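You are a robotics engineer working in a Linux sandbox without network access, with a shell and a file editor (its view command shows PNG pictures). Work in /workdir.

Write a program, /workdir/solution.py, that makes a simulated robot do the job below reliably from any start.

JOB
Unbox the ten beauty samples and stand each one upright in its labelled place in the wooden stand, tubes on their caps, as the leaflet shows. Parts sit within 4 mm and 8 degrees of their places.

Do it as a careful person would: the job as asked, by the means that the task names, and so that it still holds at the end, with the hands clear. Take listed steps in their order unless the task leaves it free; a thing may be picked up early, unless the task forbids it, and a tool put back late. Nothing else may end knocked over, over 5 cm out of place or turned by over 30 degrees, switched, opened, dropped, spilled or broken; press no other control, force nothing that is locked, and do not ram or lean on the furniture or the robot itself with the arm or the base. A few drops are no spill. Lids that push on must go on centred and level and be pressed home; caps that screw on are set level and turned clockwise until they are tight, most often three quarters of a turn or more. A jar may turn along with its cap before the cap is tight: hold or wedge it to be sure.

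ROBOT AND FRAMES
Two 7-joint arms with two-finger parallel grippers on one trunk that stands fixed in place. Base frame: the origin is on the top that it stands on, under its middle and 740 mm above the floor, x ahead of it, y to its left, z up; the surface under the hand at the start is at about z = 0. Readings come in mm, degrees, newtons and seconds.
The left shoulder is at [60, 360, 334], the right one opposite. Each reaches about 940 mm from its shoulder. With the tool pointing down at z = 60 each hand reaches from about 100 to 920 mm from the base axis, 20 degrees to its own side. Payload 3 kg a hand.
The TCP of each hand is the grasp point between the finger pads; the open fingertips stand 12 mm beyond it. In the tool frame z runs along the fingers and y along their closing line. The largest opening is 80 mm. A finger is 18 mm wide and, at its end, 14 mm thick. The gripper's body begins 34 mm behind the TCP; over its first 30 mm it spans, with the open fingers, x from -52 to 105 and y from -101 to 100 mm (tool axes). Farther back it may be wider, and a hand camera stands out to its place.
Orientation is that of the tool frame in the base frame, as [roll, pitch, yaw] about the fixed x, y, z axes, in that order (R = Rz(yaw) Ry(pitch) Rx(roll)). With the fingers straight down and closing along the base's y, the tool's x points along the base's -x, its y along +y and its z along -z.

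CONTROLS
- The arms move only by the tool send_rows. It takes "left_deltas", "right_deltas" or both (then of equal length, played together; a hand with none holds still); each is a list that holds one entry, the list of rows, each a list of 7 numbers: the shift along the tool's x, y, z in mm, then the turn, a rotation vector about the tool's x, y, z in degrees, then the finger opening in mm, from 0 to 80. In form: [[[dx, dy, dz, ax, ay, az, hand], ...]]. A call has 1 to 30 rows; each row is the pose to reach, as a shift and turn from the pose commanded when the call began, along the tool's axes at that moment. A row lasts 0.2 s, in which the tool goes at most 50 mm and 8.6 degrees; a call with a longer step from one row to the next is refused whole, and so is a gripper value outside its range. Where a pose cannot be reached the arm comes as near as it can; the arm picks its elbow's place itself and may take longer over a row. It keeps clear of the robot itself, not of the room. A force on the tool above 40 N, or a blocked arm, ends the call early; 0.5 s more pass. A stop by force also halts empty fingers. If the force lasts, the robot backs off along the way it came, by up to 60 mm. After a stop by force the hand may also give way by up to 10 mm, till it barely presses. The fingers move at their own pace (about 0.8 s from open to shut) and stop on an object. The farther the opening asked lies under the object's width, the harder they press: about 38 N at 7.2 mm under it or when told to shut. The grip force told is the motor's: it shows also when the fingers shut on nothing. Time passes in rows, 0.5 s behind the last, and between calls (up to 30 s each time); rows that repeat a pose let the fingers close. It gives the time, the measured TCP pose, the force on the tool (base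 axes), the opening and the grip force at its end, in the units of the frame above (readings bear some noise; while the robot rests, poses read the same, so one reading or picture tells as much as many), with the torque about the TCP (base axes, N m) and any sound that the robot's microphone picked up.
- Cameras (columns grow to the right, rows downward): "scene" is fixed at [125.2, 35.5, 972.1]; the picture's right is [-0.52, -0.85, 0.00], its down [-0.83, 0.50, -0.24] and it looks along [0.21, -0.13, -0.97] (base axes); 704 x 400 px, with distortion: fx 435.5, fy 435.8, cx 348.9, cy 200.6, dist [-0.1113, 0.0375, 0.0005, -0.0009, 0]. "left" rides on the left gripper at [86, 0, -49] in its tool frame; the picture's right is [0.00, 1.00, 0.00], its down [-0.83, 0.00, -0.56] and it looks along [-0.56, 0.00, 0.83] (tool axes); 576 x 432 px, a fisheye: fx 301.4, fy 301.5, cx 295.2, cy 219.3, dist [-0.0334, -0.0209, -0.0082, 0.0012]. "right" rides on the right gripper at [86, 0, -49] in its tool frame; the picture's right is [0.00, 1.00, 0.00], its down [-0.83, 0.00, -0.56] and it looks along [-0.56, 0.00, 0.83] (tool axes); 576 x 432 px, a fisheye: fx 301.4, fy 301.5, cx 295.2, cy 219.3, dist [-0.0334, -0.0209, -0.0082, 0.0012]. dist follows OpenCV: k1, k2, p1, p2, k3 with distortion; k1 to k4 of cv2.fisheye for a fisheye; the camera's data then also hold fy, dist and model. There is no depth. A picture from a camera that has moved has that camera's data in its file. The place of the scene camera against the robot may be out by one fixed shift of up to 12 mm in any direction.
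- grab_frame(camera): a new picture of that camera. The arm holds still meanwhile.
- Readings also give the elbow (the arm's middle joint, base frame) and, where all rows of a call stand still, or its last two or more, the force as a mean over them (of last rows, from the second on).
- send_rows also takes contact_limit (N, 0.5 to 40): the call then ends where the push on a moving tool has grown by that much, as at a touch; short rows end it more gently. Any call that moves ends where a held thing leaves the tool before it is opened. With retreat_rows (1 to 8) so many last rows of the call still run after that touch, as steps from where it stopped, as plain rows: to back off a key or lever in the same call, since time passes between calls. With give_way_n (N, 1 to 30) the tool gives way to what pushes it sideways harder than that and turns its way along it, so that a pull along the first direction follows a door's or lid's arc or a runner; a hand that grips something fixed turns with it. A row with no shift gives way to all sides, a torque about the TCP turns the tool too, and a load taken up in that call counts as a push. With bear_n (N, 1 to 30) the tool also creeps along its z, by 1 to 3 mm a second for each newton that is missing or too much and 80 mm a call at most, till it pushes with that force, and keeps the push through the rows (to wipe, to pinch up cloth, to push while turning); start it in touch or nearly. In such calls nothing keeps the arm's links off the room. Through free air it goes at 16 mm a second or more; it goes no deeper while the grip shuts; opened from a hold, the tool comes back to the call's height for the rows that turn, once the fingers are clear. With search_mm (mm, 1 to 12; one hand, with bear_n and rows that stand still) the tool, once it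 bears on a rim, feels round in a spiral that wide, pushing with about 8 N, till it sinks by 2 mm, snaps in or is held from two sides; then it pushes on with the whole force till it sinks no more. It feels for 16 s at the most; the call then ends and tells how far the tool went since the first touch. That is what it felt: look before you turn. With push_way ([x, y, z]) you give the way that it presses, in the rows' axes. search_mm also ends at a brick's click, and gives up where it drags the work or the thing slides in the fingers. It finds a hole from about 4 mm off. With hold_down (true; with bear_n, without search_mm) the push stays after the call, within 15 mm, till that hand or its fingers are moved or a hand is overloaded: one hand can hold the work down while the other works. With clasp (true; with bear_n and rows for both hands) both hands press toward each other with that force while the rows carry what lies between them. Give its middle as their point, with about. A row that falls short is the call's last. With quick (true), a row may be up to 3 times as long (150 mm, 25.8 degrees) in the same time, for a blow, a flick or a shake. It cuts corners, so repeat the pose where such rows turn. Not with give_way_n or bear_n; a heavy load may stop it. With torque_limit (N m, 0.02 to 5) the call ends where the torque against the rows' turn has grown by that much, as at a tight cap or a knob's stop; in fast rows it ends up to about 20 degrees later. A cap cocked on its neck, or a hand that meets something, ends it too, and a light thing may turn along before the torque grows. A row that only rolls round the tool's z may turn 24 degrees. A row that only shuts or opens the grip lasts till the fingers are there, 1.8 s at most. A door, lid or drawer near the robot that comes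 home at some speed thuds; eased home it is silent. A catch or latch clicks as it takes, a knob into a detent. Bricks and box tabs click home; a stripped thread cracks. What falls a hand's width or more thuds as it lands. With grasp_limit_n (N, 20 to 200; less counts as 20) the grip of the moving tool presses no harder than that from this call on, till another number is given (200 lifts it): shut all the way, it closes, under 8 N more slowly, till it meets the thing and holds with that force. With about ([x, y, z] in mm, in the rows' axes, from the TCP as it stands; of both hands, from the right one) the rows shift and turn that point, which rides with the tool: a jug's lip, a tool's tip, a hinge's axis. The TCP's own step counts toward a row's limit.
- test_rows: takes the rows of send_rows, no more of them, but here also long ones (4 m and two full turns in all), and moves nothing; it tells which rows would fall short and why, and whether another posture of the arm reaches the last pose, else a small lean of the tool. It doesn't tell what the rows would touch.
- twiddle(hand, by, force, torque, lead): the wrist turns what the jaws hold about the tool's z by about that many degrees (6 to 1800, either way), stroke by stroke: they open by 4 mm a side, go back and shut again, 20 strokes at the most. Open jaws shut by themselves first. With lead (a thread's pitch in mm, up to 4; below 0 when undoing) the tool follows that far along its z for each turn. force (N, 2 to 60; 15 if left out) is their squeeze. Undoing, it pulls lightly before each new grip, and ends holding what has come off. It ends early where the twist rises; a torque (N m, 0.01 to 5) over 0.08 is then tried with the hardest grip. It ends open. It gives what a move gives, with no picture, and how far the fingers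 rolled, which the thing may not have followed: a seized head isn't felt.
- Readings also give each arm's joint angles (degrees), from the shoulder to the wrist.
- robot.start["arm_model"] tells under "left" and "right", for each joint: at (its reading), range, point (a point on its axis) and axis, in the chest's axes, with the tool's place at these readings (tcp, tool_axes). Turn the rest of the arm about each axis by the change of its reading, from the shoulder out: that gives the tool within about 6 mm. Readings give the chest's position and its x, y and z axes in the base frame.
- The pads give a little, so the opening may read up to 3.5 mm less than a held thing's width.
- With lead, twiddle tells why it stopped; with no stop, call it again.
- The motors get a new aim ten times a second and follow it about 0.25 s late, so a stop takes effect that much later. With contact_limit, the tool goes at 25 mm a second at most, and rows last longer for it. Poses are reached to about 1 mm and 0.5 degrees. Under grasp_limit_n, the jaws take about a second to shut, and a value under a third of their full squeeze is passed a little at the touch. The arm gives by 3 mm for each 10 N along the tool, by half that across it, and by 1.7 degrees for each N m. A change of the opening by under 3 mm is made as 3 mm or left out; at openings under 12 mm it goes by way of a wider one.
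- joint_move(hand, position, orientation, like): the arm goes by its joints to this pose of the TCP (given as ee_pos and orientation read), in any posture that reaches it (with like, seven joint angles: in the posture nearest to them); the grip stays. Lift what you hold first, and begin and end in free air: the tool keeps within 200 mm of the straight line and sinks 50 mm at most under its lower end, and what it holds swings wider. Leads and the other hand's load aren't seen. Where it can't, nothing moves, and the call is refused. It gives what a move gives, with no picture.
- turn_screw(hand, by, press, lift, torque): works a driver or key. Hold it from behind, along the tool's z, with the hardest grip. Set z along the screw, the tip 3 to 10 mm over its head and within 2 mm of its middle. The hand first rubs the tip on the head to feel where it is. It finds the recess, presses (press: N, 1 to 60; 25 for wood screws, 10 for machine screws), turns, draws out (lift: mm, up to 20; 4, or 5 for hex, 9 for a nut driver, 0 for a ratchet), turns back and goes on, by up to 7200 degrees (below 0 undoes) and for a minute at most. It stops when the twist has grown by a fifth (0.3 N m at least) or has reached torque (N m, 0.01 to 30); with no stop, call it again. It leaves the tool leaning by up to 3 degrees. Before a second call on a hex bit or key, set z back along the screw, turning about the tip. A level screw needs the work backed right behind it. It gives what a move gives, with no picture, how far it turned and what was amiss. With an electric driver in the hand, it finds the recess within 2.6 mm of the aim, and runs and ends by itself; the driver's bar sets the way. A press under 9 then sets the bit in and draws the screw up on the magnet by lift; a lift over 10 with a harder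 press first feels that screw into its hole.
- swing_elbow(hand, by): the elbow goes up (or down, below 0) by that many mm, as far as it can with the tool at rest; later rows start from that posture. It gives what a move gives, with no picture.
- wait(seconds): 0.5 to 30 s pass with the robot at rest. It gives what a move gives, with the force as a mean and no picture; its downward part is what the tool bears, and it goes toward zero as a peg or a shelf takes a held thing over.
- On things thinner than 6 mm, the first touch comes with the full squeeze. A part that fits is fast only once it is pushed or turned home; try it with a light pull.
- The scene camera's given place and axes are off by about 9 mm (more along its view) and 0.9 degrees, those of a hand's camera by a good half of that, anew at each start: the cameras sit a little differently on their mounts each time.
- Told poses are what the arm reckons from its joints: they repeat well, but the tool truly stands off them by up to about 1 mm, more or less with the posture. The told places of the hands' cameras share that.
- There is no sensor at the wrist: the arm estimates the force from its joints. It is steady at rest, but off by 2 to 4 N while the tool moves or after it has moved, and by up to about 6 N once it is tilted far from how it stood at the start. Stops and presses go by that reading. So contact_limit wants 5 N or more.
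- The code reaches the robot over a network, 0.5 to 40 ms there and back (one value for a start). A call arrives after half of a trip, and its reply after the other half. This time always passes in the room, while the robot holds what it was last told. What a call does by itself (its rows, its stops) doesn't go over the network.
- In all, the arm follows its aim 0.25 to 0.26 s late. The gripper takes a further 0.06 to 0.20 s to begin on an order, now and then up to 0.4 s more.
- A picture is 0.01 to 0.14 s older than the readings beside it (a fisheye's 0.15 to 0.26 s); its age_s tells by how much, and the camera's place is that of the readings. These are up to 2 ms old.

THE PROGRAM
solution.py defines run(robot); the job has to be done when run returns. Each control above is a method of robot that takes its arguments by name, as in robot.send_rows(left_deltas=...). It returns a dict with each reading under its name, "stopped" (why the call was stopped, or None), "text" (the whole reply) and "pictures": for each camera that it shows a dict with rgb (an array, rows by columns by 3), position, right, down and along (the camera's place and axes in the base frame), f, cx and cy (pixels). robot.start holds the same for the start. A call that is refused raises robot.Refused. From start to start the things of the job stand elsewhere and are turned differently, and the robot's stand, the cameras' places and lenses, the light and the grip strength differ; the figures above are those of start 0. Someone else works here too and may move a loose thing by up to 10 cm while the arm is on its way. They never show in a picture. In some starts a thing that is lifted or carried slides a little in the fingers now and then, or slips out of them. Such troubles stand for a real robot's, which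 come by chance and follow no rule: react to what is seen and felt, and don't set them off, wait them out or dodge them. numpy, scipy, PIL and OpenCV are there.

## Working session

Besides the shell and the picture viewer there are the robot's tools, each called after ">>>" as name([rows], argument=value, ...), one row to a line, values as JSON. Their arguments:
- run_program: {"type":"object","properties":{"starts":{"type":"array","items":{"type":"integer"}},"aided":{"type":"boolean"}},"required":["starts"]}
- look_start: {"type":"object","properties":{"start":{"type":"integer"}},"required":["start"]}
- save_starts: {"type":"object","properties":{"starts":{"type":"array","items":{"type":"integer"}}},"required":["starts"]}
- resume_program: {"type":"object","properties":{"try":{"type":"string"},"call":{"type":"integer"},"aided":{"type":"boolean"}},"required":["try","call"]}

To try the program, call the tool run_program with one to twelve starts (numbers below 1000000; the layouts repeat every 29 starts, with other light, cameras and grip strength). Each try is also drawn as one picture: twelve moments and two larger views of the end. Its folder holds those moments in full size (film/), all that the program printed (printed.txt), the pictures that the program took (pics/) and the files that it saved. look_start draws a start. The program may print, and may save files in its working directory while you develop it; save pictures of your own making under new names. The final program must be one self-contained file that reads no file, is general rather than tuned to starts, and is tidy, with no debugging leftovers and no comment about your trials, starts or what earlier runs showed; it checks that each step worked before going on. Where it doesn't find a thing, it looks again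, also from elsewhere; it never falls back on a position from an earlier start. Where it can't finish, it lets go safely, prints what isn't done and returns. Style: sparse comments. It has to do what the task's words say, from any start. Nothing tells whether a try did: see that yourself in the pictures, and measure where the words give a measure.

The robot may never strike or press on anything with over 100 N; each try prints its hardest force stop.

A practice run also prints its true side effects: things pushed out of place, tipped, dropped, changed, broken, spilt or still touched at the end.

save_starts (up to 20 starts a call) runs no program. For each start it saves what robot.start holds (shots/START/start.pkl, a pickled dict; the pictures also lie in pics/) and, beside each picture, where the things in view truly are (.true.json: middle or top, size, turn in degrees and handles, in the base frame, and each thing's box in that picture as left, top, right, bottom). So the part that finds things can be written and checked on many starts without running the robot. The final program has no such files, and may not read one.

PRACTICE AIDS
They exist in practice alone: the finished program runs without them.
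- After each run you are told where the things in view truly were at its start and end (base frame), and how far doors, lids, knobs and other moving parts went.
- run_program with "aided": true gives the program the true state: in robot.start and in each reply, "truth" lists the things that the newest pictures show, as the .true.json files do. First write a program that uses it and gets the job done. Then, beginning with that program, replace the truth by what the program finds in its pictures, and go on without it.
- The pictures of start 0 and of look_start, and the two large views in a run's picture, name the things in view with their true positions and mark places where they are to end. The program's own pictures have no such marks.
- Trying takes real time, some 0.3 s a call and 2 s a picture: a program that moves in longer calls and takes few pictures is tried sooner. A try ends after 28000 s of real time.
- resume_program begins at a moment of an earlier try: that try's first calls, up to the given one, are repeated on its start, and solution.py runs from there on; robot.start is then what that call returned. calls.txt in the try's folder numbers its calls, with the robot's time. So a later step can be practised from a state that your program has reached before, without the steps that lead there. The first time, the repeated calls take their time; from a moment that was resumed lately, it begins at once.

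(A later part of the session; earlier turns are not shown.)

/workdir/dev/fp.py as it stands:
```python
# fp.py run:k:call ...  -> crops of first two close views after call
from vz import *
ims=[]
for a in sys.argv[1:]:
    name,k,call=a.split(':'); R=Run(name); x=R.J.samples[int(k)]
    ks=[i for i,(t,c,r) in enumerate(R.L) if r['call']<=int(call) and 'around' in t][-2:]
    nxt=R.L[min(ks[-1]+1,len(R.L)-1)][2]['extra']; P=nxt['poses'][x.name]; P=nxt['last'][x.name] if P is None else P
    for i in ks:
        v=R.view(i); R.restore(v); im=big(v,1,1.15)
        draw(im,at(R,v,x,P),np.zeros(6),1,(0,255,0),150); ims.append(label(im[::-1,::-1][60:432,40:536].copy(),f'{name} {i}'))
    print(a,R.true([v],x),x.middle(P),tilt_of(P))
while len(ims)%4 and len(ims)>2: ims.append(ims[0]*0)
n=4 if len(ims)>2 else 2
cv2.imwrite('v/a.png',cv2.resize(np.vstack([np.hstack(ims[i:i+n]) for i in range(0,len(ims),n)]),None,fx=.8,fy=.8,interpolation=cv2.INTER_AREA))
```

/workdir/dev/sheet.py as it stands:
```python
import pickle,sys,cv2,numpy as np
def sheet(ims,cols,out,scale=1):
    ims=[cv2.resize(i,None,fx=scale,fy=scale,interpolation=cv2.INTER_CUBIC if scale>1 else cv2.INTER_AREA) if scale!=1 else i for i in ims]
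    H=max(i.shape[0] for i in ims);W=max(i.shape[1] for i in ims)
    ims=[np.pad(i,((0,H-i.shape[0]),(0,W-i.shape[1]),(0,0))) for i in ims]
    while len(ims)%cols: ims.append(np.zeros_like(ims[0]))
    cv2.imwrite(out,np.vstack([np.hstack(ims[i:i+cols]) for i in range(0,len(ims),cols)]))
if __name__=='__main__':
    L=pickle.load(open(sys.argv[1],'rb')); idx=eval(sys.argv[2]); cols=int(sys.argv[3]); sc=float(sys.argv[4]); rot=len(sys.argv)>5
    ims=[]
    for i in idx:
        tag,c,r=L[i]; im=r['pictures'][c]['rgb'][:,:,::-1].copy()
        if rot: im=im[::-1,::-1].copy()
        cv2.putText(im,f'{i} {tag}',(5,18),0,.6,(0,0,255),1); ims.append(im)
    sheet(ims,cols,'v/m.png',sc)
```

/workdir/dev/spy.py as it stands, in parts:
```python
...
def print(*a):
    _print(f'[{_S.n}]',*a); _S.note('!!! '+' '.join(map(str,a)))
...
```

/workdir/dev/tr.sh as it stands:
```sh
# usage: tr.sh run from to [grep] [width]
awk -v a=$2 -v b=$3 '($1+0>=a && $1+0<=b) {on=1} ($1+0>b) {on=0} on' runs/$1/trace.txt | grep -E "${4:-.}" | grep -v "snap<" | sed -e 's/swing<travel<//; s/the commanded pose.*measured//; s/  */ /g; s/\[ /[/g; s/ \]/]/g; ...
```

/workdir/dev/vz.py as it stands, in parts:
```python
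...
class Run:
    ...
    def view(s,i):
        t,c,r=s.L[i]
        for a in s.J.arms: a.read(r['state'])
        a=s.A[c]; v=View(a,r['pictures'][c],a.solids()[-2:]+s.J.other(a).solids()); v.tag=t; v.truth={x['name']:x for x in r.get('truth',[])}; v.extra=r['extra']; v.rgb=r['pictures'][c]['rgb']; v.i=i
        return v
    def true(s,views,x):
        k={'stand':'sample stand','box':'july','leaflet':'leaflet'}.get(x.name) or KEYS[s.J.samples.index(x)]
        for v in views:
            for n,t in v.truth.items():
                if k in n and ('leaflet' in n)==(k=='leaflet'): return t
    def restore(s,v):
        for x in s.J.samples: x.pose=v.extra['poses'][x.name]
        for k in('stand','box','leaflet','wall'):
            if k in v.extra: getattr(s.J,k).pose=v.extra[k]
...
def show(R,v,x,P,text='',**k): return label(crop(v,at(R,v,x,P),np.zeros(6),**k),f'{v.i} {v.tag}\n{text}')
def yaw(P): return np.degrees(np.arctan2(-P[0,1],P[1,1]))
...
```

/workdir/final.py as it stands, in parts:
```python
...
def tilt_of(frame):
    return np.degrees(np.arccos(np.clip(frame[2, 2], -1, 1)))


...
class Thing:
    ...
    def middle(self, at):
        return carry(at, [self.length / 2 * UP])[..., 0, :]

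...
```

>>> run_program(starts=[233,236,237,242,243,244,245,246], aided=true)

```text
start 233: the program ran to its end; ended at 895 s after 495 calls; force stops 0; side effects: july cream is still touched; picture: runs/023_start233/film.png
truly, at the start (base frame, mm): large taming cream sachet middle [396.0, 210.0, 54.0], turned -90.0 degrees; small taming cream sachet middle [396.0, 30.0, 44.0], turned -90.0 degrees; dry shampoo can middle [394.0, 117.0, 57.0], turned -90.0 degrees; mint mask tube middle [245.0, 215.0, 33.0], turned -90.0 degrees; mini hand cream tube middle [244.0, 37.0, 32.0], turned -90.0 degrees; square polish bottle middle [334.0, 25.0, 38.0], turned -90.0 degrees; scent vial middle [336.0, 225.0, 36.0], turned -90.0 degrees; square lipstick middle [272.0, -40.0, 35.0], turned -21.0 degrees; lip balm pot middle [334.0, 160.0, 23.0], turned -90.0 degrees; serum carton middle [243.0, 125.0, 34.0], turned -90.0 degrees; sample stand leaflet middle [560.0, -70.0, 133.0], turned -88.0 degrees; open july box middle [306.0, 125.0, 17.0], turned -90.0 degrees
truly, at the end (base frame, mm): large taming cream sachet middle [432.0, -582.0, 354.0], turned 105.0 degrees; small taming cream sachet middle [433.0, 39.0, 38.0], turned -89.0 degrees; dry shampoo can middle [394.0, 117.0, 57.0], turned -90.0 degrees; mint mask tube middle [245.0, 215.0, 33.0], turned -90.0 degrees; mini hand cream tube middle [244.0, 37.0, 32.0], turned -90.0 degrees; square polish bottle middle [334.0, 25.0, 38.0], turned -90.0 degrees; scent vial middle [337.0, 225.0, 36.0], turned -91.0 degrees; square lipstick middle [272.0, -40.0, 35.0], turned -21.0 degrees; lip balm pot middle [334.0, 160.0, 23.0], turned -90.0 degrees; serum carton middle [243.0, 125.0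, 34.0], turned -90.0 degrees; sample stand leaflet middle [560.0, -70.0, 133.0], turned -88.0 degrees; open july box middle [306.0, 125.0, 17.0], turned -90.0 degrees; sample stand middle [306.0, -220.0, 23.0], turned -90.0 degrees
[62] INJ drop at lift large sachet 140
[65] the large sachet left the fingers
[102] the large sachet has slid in the fingers
[115] 115 go<set_down<_bring2  {'right hand out of reach, approached as far as the arm can': 'row 4 (
[115] the right hand stopped short
[129] the large sachet has slid in the fingers
[214] the large sachet did not go in
[215] no place to set the large sachet down
[215] no place to set the large sachet down
[215] no place to set the large sachet down
[215] no place to set the large sachet down
[215] no place to set the large sachet down
[215] no place to set the large sachet down
[215] no place to set the large sachet down
[215] no place to set the large sachet down
[215] no place to set the large sachet down
[215] no place to set the large sachet down
[215] no place to set the large sachet down
[215] no place to set the large sachet down
[215] no place to set the large sachet down
[215] no place to set the large sachet down
[215] no place to set the large sachet down
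[215] no place to set the large sachet down
[215] no place to set the large sachet down
[215] no place to set the large sachet down
[231] INJ drop at lift small sachet 148
[232] 232 _rise2<take<_bring2  {'heard': 'thud'}
[234] the small sachet left the fingers
[285] the small sachet has been moved
[304] the small sachet has been moved
[323] the small sachet has been moved
[343] the small sachet has been moved
[362] the small sachet has been moved
[381] the small sachet has been moved
[400] the small sachet has been moved
[419] the small sachet has been moved
[438] the small sachet has been moved
[457] the small sachet has been moved
[476] the small sachet has been moved
[487] UPTO [np.False_, np.False_, False, False, False, False, False, np.False_, False, False]
[487] real 832 cpu 245 pics 100 t 895.4 refused 8 MB 538

start 236: the program ran to its end; ended at 293 s after 173 calls; force stops 0; side effects: none; picture: runs/023_start236/film.png
truly, at the start (base frame, mm): large taming cream sachet middle [446.0, 260.0, 54.0], turned -90.0 degrees; small taming cream sachet middle [446.0, 80.0, 44.0], turned -90.0 degrees; dry shampoo can middle [444.0, 167.0, 57.0], turned -90.0 degrees; mint mask tube middle [295.0, 265.0, 33.0], turned -90.0 degrees; mini hand cream tube middle [294.0, 87.0, 32.0], turned -90.0 degrees; square polish bottle middle [384.0, 75.0, 38.0], turned -90.0 degrees; scent vial middle [386.0, 275.0, 36.0], turned -90.0 degrees; square lipstick middle [384.0, 140.0, 39.0], turned -90.0 degrees; lip balm pot middle [384.0, 210.0, 23.0], turned -90.0 degrees; serum carton middle [293.0, 175.0, 34.0], turned -90.0 degrees; sample stand leaflet middle [607.0, -18.0, 133.0], turned -93.0 degrees; sample stand middle [356.0, -170.0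, 23.0], turned -90.0 degrees; open july box middle [356.0, 175.0, 17.0], turned -90.0 degrees
truly, at the end (base frame, mm): large taming cream sachet middle [400.0, -71.0, 76.0], turned -90.0 degrees; small taming cream sachet middle [401.0, -158.0, 66.0], turned -90.0 degrees; dry shampoo can middle [444.0, 167.0, 57.0], turned -90.0 degrees; mint mask tube middle [295.0, 265.0, 33.0], turned -90.0 degrees; mini hand cream tube middle [294.0, 87.0, 32.0], turned -90.0 degrees; square polish bottle middle [384.0, 75.0, 38.0], turned -90.0 degrees; scent vial middle [386.0, 275.0, 36.0], turned -90.0 degrees; square lipstick middle [384.0, 140.0, 39.0], turned -90.0 degrees; lip balm pot middle [384.0, 210.0, 23.0], turned -90.0 degrees; serum carton middle [293.0, 175.0, 34.0], turned -90.0 degrees; sample stand middle [356.0, -170.0, 23.0], turned -90.0 degrees; sample stand leaflet middle [607.0, -18.0, 133.0], turned -93.0 degrees; open july box middle [356.0, 175.0, 17.0], turned -90.0 degrees
[54] INJ drop at lift large sachet 113
[55] 55 _rise2<take<_bring2  {'heard': 'thud'}
[57] the large sachet left the fingers
[122] INJ drop at lift small sachet 146
[123] 123 _rise2<take<_bring2  {'heard': 'thud'}
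[125] the small sachet left the fingers
[173] UPTO [np.True_, np.True_, False, False, False, False, False, False, False, False]
[173] real 338 cpu 79 pics 40 t 292.8 refused 0 MB 446

start 237: the program ran to its end; ended at 416 s after 235 calls; force stops 0; side effects: none; picture: runs/023_start237/film.png
truly, at the start (base frame, mm): large taming cream sachet middle [396.0, 210.0, 54.0], turned -90.0 degrees; small taming cream sachet middle [396.0, 30.0, 44.0], turned -90.0 degrees; dry shampoo can middle [394.0, 117.0, 57.0], turned -90.0 degrees; mint mask tube middle [245.0, 215.0, 33.0], turned -90.0 degrees; mini hand cream tube middle [244.0, 37.0, 32.0], turned -90.0 degrees; square polish bottle middle [334.0, 25.0, 38.0], turned -90.0 degrees; scent vial middle [336.0, 225.0, 36.0], turned -90.0 degrees; square lipstick middle [279.0, -40.0, 35.0], turned 73.0 degrees; lip balm pot middle [334.0, 160.0, 23.0], turned -90.0 degrees; serum carton middle [243.0, 125.0, 34.0], turned -90.0 degrees; sample stand leaflet middle [562.0, -83.0, 133.0], turned -92.0 degrees; open july box middle [306.0, 125.0, 17.0], turned -90.0 degrees; sample stand middle [306.0, -220.0, 23.0], turned -90.0 degrees
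truly, at the end (base frame, mm): large taming cream sachet middle [351.0, -122.0, 76.0], turned 90.0 degrees; small taming cream sachet middle [352.0, -209.0, 66.0], turned -90.0 degrees; dry shampoo can middle [393.0, 117.0, 57.0], turned -90.0 degrees; mint mask tube middle [244.0, 215.0, 33.0], turned -90.0 degrees; mini hand cream tube middle [243.0, 37.0, 32.0], turned -90.0 degrees; square polish bottle middle [333.0, 25.0, 38.0], turned -90.0 degrees; scent vial middle [336.0, 225.0, 36.0], turned -90.0 degrees; square lipstick middle [279.0, -40.0, 35.0], turned 73.0 degrees; lip balm pot middle [333.0, 160.0, 23.0], turned -90.0 degrees; serum carton middle [243.0, 125.0, 34.0], turned -90.0 degrees; sample stand middle [307.0, -220.0, 23.0], turned -90.0 degrees; sample stand leaflet middle [562.0, -83.0, 133.0], turned -92.0 degrees; open july box middle [305.0, 125.0, 17.0], turned -90.0 degrees
[68] INJ drop at lift large sachet 130
[69] 69 _rise2<take<_bring2  {'heard': 'thud'}
[71] the large sachet left the fingers
[113] the large sachet has slid in the fingers
[175] INJ drop at lift small sachet 148
[178] the small sachet left the fingers
[232] UPTO [True, np.True_, False, False, False, False, False, np.False_, False, False]
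[232] real 420 cpu 103 pics 46 t 415.8 refused 3 MB 445

start 242: the program ran to its end; ended at 258 s after 160 calls; force stops 0; side effects: none; picture: runs/023_start242/film.png
truly, at the start (base frame, mm): large taming cream sachet middle [446.0, 210.0, 54.0], turned -90.0 degrees; small taming cream sachet middle [446.0, 30.0, 44.0], turned -90.0 degrees; dry shampoo can middle [444.0, 117.0, 57.0], turned -90.0 degrees; mint mask tube middle [295.0, 215.0, 33.0], turned -90.0 degrees; mini hand cream tube middle [294.0, 37.0, 32.0], turned -90.0 degrees; square polish bottle middle [384.0, 25.0, 38.0], turned -90.0 degrees; scent vial middle [386.0, 225.0, 36.0], turned -90.0 degrees; square lipstick middle [384.0, 90.0, 39.0], turned -90.0 degrees; lip balm pot middle [384.0, 160.0, 23.0], turned -90.0 degrees; serum carton middle [293.0, 125.0, 34.0], turned -90.0 degrees; sample stand leaflet middle [621.0, -72.0, 133.0], turned -90.0 degrees; open july box middle [356.0, 125.0, 17.0], turned -90.0 degrees; sample stand middle [356.0, -220.0, 23.0], turned -90.0 degrees
truly, at the end (base frame, mm): large taming cream sachet middle [400.0, -122.0, 76.0], turned -90.0 degrees; small taming cream sachet middle [401.0, -208.0, 66.0], turned -90.0 degrees; dry shampoo can middle [444.0, 117.0, 57.0], turned -90.0 degrees; mint mask tube middle [295.0, 215.0, 33.0], turned -90.0 degrees; mini hand cream tube middle [294.0, 37.0, 32.0], turned -90.0 degrees; square polish bottle middle [384.0, 25.0, 38.0], turned -90.0 degrees; scent vial middle [386.0, 225.0, 36.0], turned -90.0 degrees; square lipstick middle [384.0, 90.0, 39.0], turned -90.0 degrees; lip balm pot middle [384.0, 160.0, 23.0], turned -90.0 degrees; serum carton middle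 [294.0, 125.0, 34.0], turned -90.0 degrees; sample stand middle [356.0, -220.0, 23.0], turned -90.0 degrees; sample stand leaflet middle [621.0, -72.0, 133.0], turned -90.0 degrees; open july box middle [356.0, 125.0, 17.0], turned -90.0 degrees
[56] INJ drop at lift large sachet 115
[57] 57 _rise2<take<_bring2  {'heard': 'thud'}
[59] the large sachet left the fingers
[114] INJ drop at lift small sachet 140
[115] 115 _rise2<take<_bring2  {'heard': 'thud'}
[117] the small sachet left the fingers
[160] UPTO [np.True_, np.True_, False, False, False, False, False, False, False, False]
[160] real 297 cpu 70 pics 38 t 258.2 refused 0 MB 449

start 243: the program ran to its end; ended at 287 s after 176 calls; force stops 0; side effects: none; picture: runs/023_start243/film.png
truly, at the start (base frame, mm): large taming cream sachet middle [446.0, 210.0, 54.0], turned -90.0 degrees; small taming cream sachet middle [446.0, 30.0, 44.0], turned -90.0 degrees; dry shampoo can middle [444.0, 117.0, 57.0], turned -90.0 degrees; mint mask tube middle [295.0, 215.0, 33.0], turned -90.0 degrees; mini hand cream tube middle [294.0, 37.0, 32.0], turned -90.0 degrees; square polish bottle middle [378.0, -38.0, 34.0], turned -112.0 degrees; scent vial middle [386.0, 225.0, 36.0], turned -90.0 degrees; square lipstick middle [384.0, 90.0, 39.0], turned -90.0 degrees; lip balm pot middle [384.0, 160.0, 23.0], turned -90.0 degrees; serum carton middle [293.0, 125.0, 34.0], turned -90.0 degrees; sample stand leaflet middle [627.0, -14.0, 133.0], turned -88.0 degrees; open july box middle [356.0, 125.0, 17.0], turned -90.0 degrees; sample stand middle [356.0, -220.0, 23.0], turned -90.0 degrees
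truly, at the end (base frame, mm): large taming cream sachet middle [400.0, -121.0, 76.0], turned -90.0 degrees; small taming cream sachet middle [401.0, -208.0, 66.0], turned -90.0 degrees; dry shampoo can middle [444.0, 117.0, 57.0], turned -90.0 degrees; mint mask tube middle [295.0, 215.0, 33.0], turned -90.0 degrees; mini hand cream tube middle [294.0, 37.0, 32.0], turned -90.0 degrees; square polish bottle middle [378.0, -38.0, 34.0], turned -112.0 degrees; scent vial middle [386.0, 225.0, 36.0], turned -90.0 degrees; square lipstick middle [384.0, 90.0, 39.0], turned -90.0 degrees; lip balm pot middle [384.0, 160.0, 23.0], turned -90.0 degrees; serum carton middle [293.0, 125.0, 34.0], turned -90.0 degrees; sample stand middle [356.0, -220.0, 23.0], turned -90.0 degrees; sample stand leaflet middle [627.0, -14.0, 133.0], turned -88.0 degrees; open july box middle [356.0, 125.0, 17.0], turned -90.0 degrees
[69] INJ drop at lift large sachet 111
[70] 70 _rise2<take<_bring2  {'heard': 'thud'}
[72] the large sachet left the fingers
[129] INJ drop at lift small sachet 137
[130] 130 _rise2<take<_bring2  {'heard': 'thud'}
[132] the small sachet left the fingers
[176] UPTO [np.True_, np.True_, False, False, False, np.False_, False, False, False, False]
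[176] real 329 cpu 75 pics 40 t 287.1 refused 0 MB 419

start 244: the program ran to its end; ended at 303 s after 178 calls; force stops 0; side effects: none; picture: runs/023_start244/film.png
truly, at the start (base frame, mm): large taming cream sachet middle [446.0, 210.0, 54.0], turned -90.0 degrees; small taming cream sachet middle [446.0, 30.0, 44.0], turned -90.0 degrees; dry shampoo can middle [444.0, 117.0, 57.0], turned -90.0 degrees; mint mask tube middle [295.0, 215.0, 33.0], turned -90.0 degrees; mini hand cream tube middle [294.0, 37.0, 32.0], turned -90.0 degrees; square polish bottle middle [384.0, 25.0, 38.0], turned -90.0 degrees; scent vial middle [386.0, 225.0, 36.0], turned -90.0 degrees; square lipstick middle [384.0, 90.0, 39.0], turned -90.0 degrees; lip balm pot middle [384.0, 160.0, 23.0], turned -90.0 degrees; serum carton middle [293.0, 125.0, 34.0], turned -90.0 degrees; sample stand leaflet middle [619.0, -36.0, 133.0], turned -93.0 degrees; sample stand middle [356.0, -220.0, 23.0], turned -90.0 degrees; open july box middle [356.0, 125.0, 17.0], turned -90.0 degrees
truly, at the end (base frame, mm): large taming cream sachet middle [400.0, -123.0, 76.0], turned -90.0 degrees; small taming cream sachet middle [401.0, -207.0, 66.0], turned -90.0 degrees; dry shampoo can middle [444.0, 117.0, 57.0], turned -90.0 degrees; mint mask tube middle [295.0, 215.0, 33.0], turned -90.0 degrees; mini hand cream tube middle [294.0, 37.0, 32.0], turned -90.0 degrees; square polish bottle middle [384.0, 25.0, 38.0], turned -90.0 degrees; scent vial middle [386.0, 225.0, 36.0], turned -90.0 degrees; square lipstick middle [384.0, 90.0, 39.0], turned -90.0 degrees; lip balm pot middle [384.0, 160.0, 23.0], turned -90.0 degrees; serum carton middle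 [294.0, 125.0, 34.0], turned -90.0 degrees; sample stand middle [356.0, -220.0, 23.0], turned -90.0 degrees; sample stand leaflet middle [619.0, -36.0, 133.0], turned -93.0 degrees; open july box middle [356.0, 125.0, 17.0], turned -90.0 degrees
[58] INJ drop at lift large sachet 142
[59] 59 _rise2<take<_bring2  {'heard': 'thud'}
[61] the large sachet left the fingers
[132] INJ drop at lift small sachet 117
[133] 133 _rise2<take<_bring2  {'heard': 'thud'}
[135] the small sachet left the fingers
[178] UPTO [True, np.True_, False, False, False, False, False, False, False, False]
[178] real 328 cpu 74 pics 38 t 303.3 refused 0 MB 396

start 245: the program ran to its end; ended at 290 s after 167 calls; force stops 0; side effects: none; picture: runs/023_start245/film.png
truly, at the start (base frame, mm): large taming cream sachet middle [396.0, 210.0, 54.0], turned -90.0 degrees; small taming cream sachet middle [396.0, 30.0, 44.0], turned -90.0 degrees; dry shampoo can middle [394.0, 117.0, 57.0], turned -90.0 degrees; mint mask tube middle [245.0, 215.0, 33.0], turned -90.0 degrees; mini hand cream tube middle [244.0, 37.0, 32.0], turned -90.0 degrees; square polish bottle middle [334.0, 25.0, 38.0], turned -90.0 degrees; scent vial middle [336.0, 225.0, 36.0], turned -90.0 degrees; square lipstick middle [259.0, -34.0, 35.0], turned -154.0 degrees; lip balm pot middle [334.0, 160.0, 23.0], turned -90.0 degrees; serum carton middle [243.0, 125.0, 34.0], turned -90.0 degrees; sample stand leaflet middle [564.0, -77.0, 133.0], turned -88.0 degrees; sample stand middle [306.0, -220.0, 23.0], turned -90.0 degrees; open july box middle [306.0, 125.0, 17.0], turned -90.0 degrees
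truly, at the end (base frame, mm): large taming cream sachet middle [351.0, -122.0, 76.0], turned -90.0 degrees; small taming cream sachet middle [351.0, -208.0, 66.0], turned -90.0 degrees; dry shampoo can middle [394.0, 117.0, 57.0], turned -90.0 degrees; mint mask tube middle [245.0, 215.0, 33.0], turned -90.0 degrees; mini hand cream tube middle [244.0, 37.0, 32.0], turned -90.0 degrees; square polish bottle middle [334.0, 25.0, 38.0], turned -90.0 degrees; scent vial middle [336.0, 225.0, 36.0], turned -90.0 degrees; square lipstick middle [259.0, -34.0, 35.0], turned -154.0 degrees; lip balm pot middle [334.0, 160.0, 23.0], turned -90.0 degrees; serum carton middle [243.0, 125.0, 34.0], turned -90.0 degrees; sample stand middle [306.0, -220.0, 23.0], turned -90.0 degrees; sample stand leaflet middle [564.0, -77.0, 133.0], turned -88.0 degrees; open july box middle [306.0, 125.0, 17.0], turned -90.0 degrees
[64] INJ drop at lift large sachet 144
[65] 65 _rise2<take<_bring2  {'heard': 'thud'}
[67] the large sachet left the fingers
[124] INJ drop at lift small sachet 125
[125] 125 _rise2<take<_bring2  {'heard': 'thud'}
[127] the small sachet left the fingers
[167] UPTO [np.True_, np.True_, False, False, False, False, False, np.False_, False, False]
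[167] real 337 cpu 81 pics 40 t 290.1 refused 0 MB 437

start 246: the program ran to its end; ended at 490 s after 262 calls; force stops 0; side effects: none; picture: runs/023_start246/film.png
truly, at the start (base frame, mm): large taming cream sachet middle [396.0, 260.0, 54.0], turned -90.0 degrees; small taming cream sachet middle [396.0, 80.0, 44.0], turned -90.0 degrees; dry shampoo can middle [394.0, 167.0, 57.0], turned -90.0 degrees; mint mask tube middle [245.0, 265.0, 33.0], turned -90.0 degrees; mini hand cream tube middle [244.0, 87.0, 32.0], turned -90.0 degrees; square polish bottle middle [283.0, 8.0, 34.0], turned 122.0 degrees; scent vial middle [336.0, 275.0, 36.0], turned -90.0 degrees; square lipstick middle [334.0, 140.0, 39.0], turned -90.0 degrees; lip balm pot middle [334.0, 210.0, 23.0], turned -90.0 degrees; serum carton middle [243.0, 175.0, 34.0], turned -90.0 degrees; sample stand leaflet middle [568.0, -67.0, 133.0], turned -91.0 degrees; sample stand middle [306.0, -170.0, 23.0], turned -90.0 degrees
truly, at the end (base frame, mm): large taming cream sachet middle [350.0, -72.0, 76.0], turned -90.0 degrees; small taming cream sachet middle [351.0, -158.0, 66.0], turned -90.0 degrees; dry shampoo can middle [394.0, 167.0, 57.0], turned -90.0 degrees; mint mask tube middle [245.0, 265.0, 33.0], turned -90.0 degrees; mini hand cream tube middle [244.0, 87.0, 32.0], turned -90.0 degrees; square polish bottle middle [283.0, 8.0, 34.0], turned 122.0 degrees; scent vial middle [336.0, 275.0, 36.0], turned -90.0 degrees; square lipstick middle [334.0, 140.0, 39.0], turned -90.0 degrees; lip balm pot middle [334.0, 210.0, 23.0], turned -90.0 degrees; serum carton middle [243.0, 175.0, 34.0], turned -90.0 degrees; sample stand middle [306.0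, -170.0, 23.0], turned -90.0 degrees; sample stand leaflet middle [568.0, -67.0, 133.0], turned -91.0 degrees; open july box middle [306.0, 175.0, 17.0], turned -90.0 degrees
[69] INJ drop at lift large sachet 149
[70] 70 _rise2<take<_bring2  {'heard': 'thud'}
[72] the large sachet left the fingers
[181] INJ drop at lift small sachet 131
[182] 182 _rise2<take<_bring2  {'heard': 'thud'}
[184] the small sachet left the fingers
[262] UPTO [np.True_, np.True_, False, False, False, np.False_, False, False, False, False]
[262] real 467 cpu 131 pics 54 t 490.3 refused 0 MB 491
```

```bash
cd /workdir; sh dev/tr.sh 023_start233 66 150 "==|!!!|close_on|fit (sight|meas)|lower" 170 | head -40; echo; sh dev/tr.sh 023_start233 200 305 "==|!!!|close_on|fit (sight|meas|review)|lower" 170 | uniq | head -30;  dev/py dev/fp.py 023_start233:1:300 023_start233:0:75
```

```text
 == plan_take large -> r[180. -50. 64. 0. 0.] 2.9s
 fit sight<take<_bring2 large v1 e0.80 c0.89 s0.08 n311 at[354.8 221.8 60.1] err[0.8 -0.2 0.1] tilt47/47
81 t147.9 send r close_on<take<_bring2 p[344.1 221.6 69.5]  op80.0 
82 t149.7 send r grip<close_on<take<_bring2 p[344.5 222.3 70.1]  op65.4 
 fit m_hold<take<_bring2 large v1 e0.65 c0.85 s0.31 n228 at[349.6 221.6 185.8] err[-4.4 0.6 -11.2] tilt46/47
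 fit m_hold<take<_bring2 large v2 e0.64 c0.84 s0.29 n397 at[348.9 221.6 185.2] err[-5.1 0.6 -11.8] tilt47/47
 == plan_put large -> r[359.4 -49.8 68.9 10.2 8.6] drop 0 0.0s
 fit m_stand<align<put stand v1 e1.00 c0.84 s0.01 n100 at[306.2 -219.9 23.] err[0.2 0.1 -0.] tilt0/0
 fit m_hold<align<put large v1 e0.56 c0.85 s0.42 n269 at[349.3 -122.6 211.4] err[9.3 -1.6 -7.6] tilt3/3
 fit m_hold<align<put large v2 e0.58 c0.82 s0.41 n441 at[340. -122.3 217.2] err[-0. -1.3 -1.8] tilt5/3
!!! the large has slid in the fingers
 == plan_put large -> None 0.0s
 == plan_meeting right -> None 0.5s
 == plan_rest right -> r[-175.3 -47.2 67. -0.3 -0.6] drop 0 1.0s
 fit m_hold<set_down<_bring2 large v1 e0.50 c0.85 s0.62 n222 at[525.9 244.5 208.9] err[5.9 -5.5 -8.1] tilt6/3
 fit m_hold<set_down<_bring2 large v2 e0.69 c0.85 s0.50 n417 at[518.1 246.5 217.] err[-1.9 -3.5 -0.] tilt2/3
!!! 115 go<set_down<_bring2 {'right hand out of reach, approached as far as the arm can': 'row 4 (
!!! the right hand stopped short
 == plan_put large -> r[358.9 -49.6 65.3 0.5 0.4] drop 0 0.0s
 fit m_stand<align<put stand v1 e1.00 c0.99 s0.01 n36 at[306. -219.9 23.] err[0. 0.1 0.] tilt0/0
 fit m_hold<align<put large v1 e0.65 c0.81 s0.46 n240 at[362. -123.3 206.9] err[8. -2.3 -8.1] tilt2/3
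 fit m_hold<align<put large v2 e0.71 c0.83 s0.32 n415 at[351.9 -125.6 209.9] err[-2.1 -4.6 -5.1] tilt1/3
!!! the large has slid in the fingers
 == plan_put large -> r[1.4 -47.5 70. -2. -1.9] drop 0 0.1s
 fit m_stand<align<put stand v1 e1.00 c0.00 s0.00 n26 at[306.2 -219.9 23.] err[0.2 0.1 0.] tilt0/0
 fit m_hold<align<put large v1 e0.55 c0.81 s0.43 n223 at[359. -124.6 210.3] err[2. -3.6 -9.7] tilt2/5
 fit m_hold<align<put large v2 e0.63 c0.82 s0.36 n420 at[354.8 -125.7 216.3] err[-2.2 -3.7 -3.7] tilt4/5
 fit m_stand<align<put stand v1 e0.98 c0.94 s0.19 n225 at[305.8 -220.3 22.8] err[-0.2 -0.3 -0.2] tilt0/0
 fit m_hold<align<put large v1 e0.50 c0.74 s0.32 n187 at[353.7 -121.4 119.2] err[-3.3 -5.4 -5.8] tilt3/6

 fit m_hold<align<put large v2 e0.70 c0.79 s0.26 n439 at[353.1 -122.7 118.8] err[-1.9 -4.7 -4.2] tilt1/3
202 t364.5 send r lower<insert<_insert<put<_bring2 p[357.2 -115.6 110.9]  op65.1  7 (right hand): CONTACT; the commanded pose now lies on the row's line, as far along as 
 == insert right -> False 1.0s
 fit m_stand<align<put stand v1 e1.00 c0.94 s0.31 n222 at[306. -220.4 22.8] err[-0. -0.4 -0.2] tilt0/0
 fit m_hold<align<put large v1 e0.60 c0.70 s0.36 n263 at[354.2 -121.4 113.2] err[-2.8 -4.4 -12.8] tilt4/4
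 fit m_hold<align<put large v2 e0.69 c0.82 s0.29 n436 at[357.1 -120.6 126.4] err[0.1 -3.6 0.4] tilt5/4
214 t383.4 send r lower<insert<_insert<put<_bring2 p[354. -119.7 111.1]  op65.1  4 (right hand): CONTACT; the commanded pose now lies on the row's line, as far along as t
 == insert right -> False 0.8s
!!! the large did not go in
 == plan_put large -> None 0.0s
 == plan_meeting right -> None 0.2s
!!! no place to set the large down
 == plan_put large -> None 0.0s
 == plan_meeting right -> None 0.1s
!!! no place to set the large down
 == plan_put large -> None 0.0s
 == plan_meeting right -> None 0.2s
!!! no place to set the large down
 == plan_put large -> None 0.0s
 == plan_meeting right -> None 0.2s
!!! no place to set the large down
 == plan_put large -> None 0.0s
 == plan_meeting right -> None 0.2s
!!! no place to set the large down
 == plan_put large -> None 0.0s
 == plan_meeting right -> None 0.2s
!!! no place to set the large down
 == plan_put large -> None 0.0s
 == plan_meeting right -> None 0.1s
!!! no place to set the large down
023_start233:1:300 {'name': 'small taming cream sachet', 'centre': [433.0, 39.0, 38.0], 'size': [60.0, 6.0, 80.0], 'yaw': -89.0, 'tilt': 123, 'foot_top_z': [13.0, 63.0]} [432.22  39.3   38.62] 122.93008761404242
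023_start233:0:75 {'name': 'large taming cream sachet', 'centre': [354.0, 222.0, 60.0], 'size': [75.0, 8.0, 100.0], 'yaw': -92.0, 'tilt': 47, 'foot_top_z': [23.0, 97.0]} [353.45 222.08  60.13] 47.43711230107765
```

View /workdir/v/a.png

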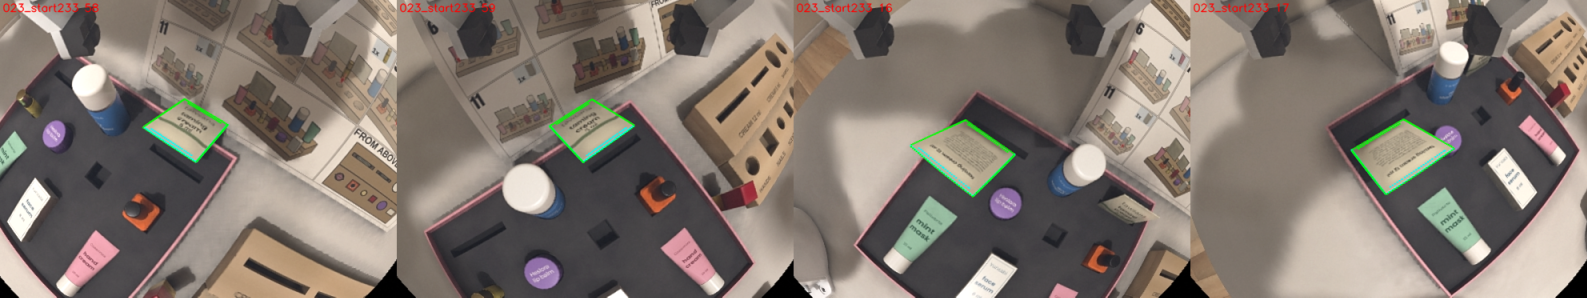

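```bash
cd /workdir; sh dev/tr.sh 023_start233 270 287 "==|!!!|close_on|fit (sight|meas|review)|PIC" 170 | uniq | tail -8; cat > dev/hp.py <<'E'
# hp.py run k from to : pictures w/ believed pose after each
from vz import *
name,k,a,b=sys.argv[1],int(sys.argv[2]),int(sys.argv[3]),int(sys.argv[4]); R=Run(name); x=R.J.samples[k]; ims=[]
for i,(t,c,r) in enumerate(R.L):
    if a<=r['call']<=b:
        v=R.view(i); R.restore(v); P=x.pose if x.pose is not None else v.extra['last'][x.name]; T=R.true([v],x)
        print(i,t[:30],T and (T['centre'],T['yaw'],T['tilt']),x.middle(P),yaw(P).round(),tilt_of(P).round(),v.opening)
        ims.append(show(R,v,x,P,H=330,W=380,gain=1.1))
ims=ims[:8]; ims+=[ims[0]*0]*(-len(ims)%4)
cv2.imwrite('v/a.png',np.vstack([np.hstack(ims[i:i+4]) for i in range(0,len(ims),4)]))
E
dev/py dev/hp.py 023_start233 0 83 130
```

```text
 == plan_take small -> r[180 -100 26 7 0] 1.7s
 fit sight<take<_bring2 small v1 e0.00 c0.00 s0.00 n0 at[432.6 39. 38.5] err[-0.4 0. 0.5] tilt123/123
!!! the small has been moved
20 take<_bring2 ([354.0, 221.0, 197.0], -92.0, 47) [354.32 221.34 198.44] -2.0 48.0 65.1
21 side_views<measure_hold<take<_ ([354.0, 221.0, 197.0], -92.0, 47) [354.32 221.34 198.44] -2.0 48.0 79.7
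22 align<put<_bring2 ([340.0, -121.0, 219.0], 90.0, 3) [ 353.14 -121.59  214.96] 180.0 2.0 65.1
23 side_views<measure_hold<align< ([340.0, -121.0, 219.0], 90.0, 3) [ 353.14 -121.59  214.96] 180.0 2.0 79.7
24 set_down<_bring2 ([520.0, 250.0, 217.0], 50.0, 3) [519.64 249.44 215.14] 135.0 5.0 65.1
25 side_views<measure_hold<set_do ([520.0, 250.0, 217.0], 50.0, 3) [519.64 249.44 215.14] 135.0 5.0 79.7
26 align<put<_bring2 ([354.0, -121.0, 215.0], 89.0, 3) [ 354.83 -125.3   214.55] 180.0 3.0 65.1
27 side_views<measure_hold<align< ([354.0, -121.0, 215.0], 89.0, 3) [ 354.83 -125.3   214.55] 180.0 3.0 79.7
```

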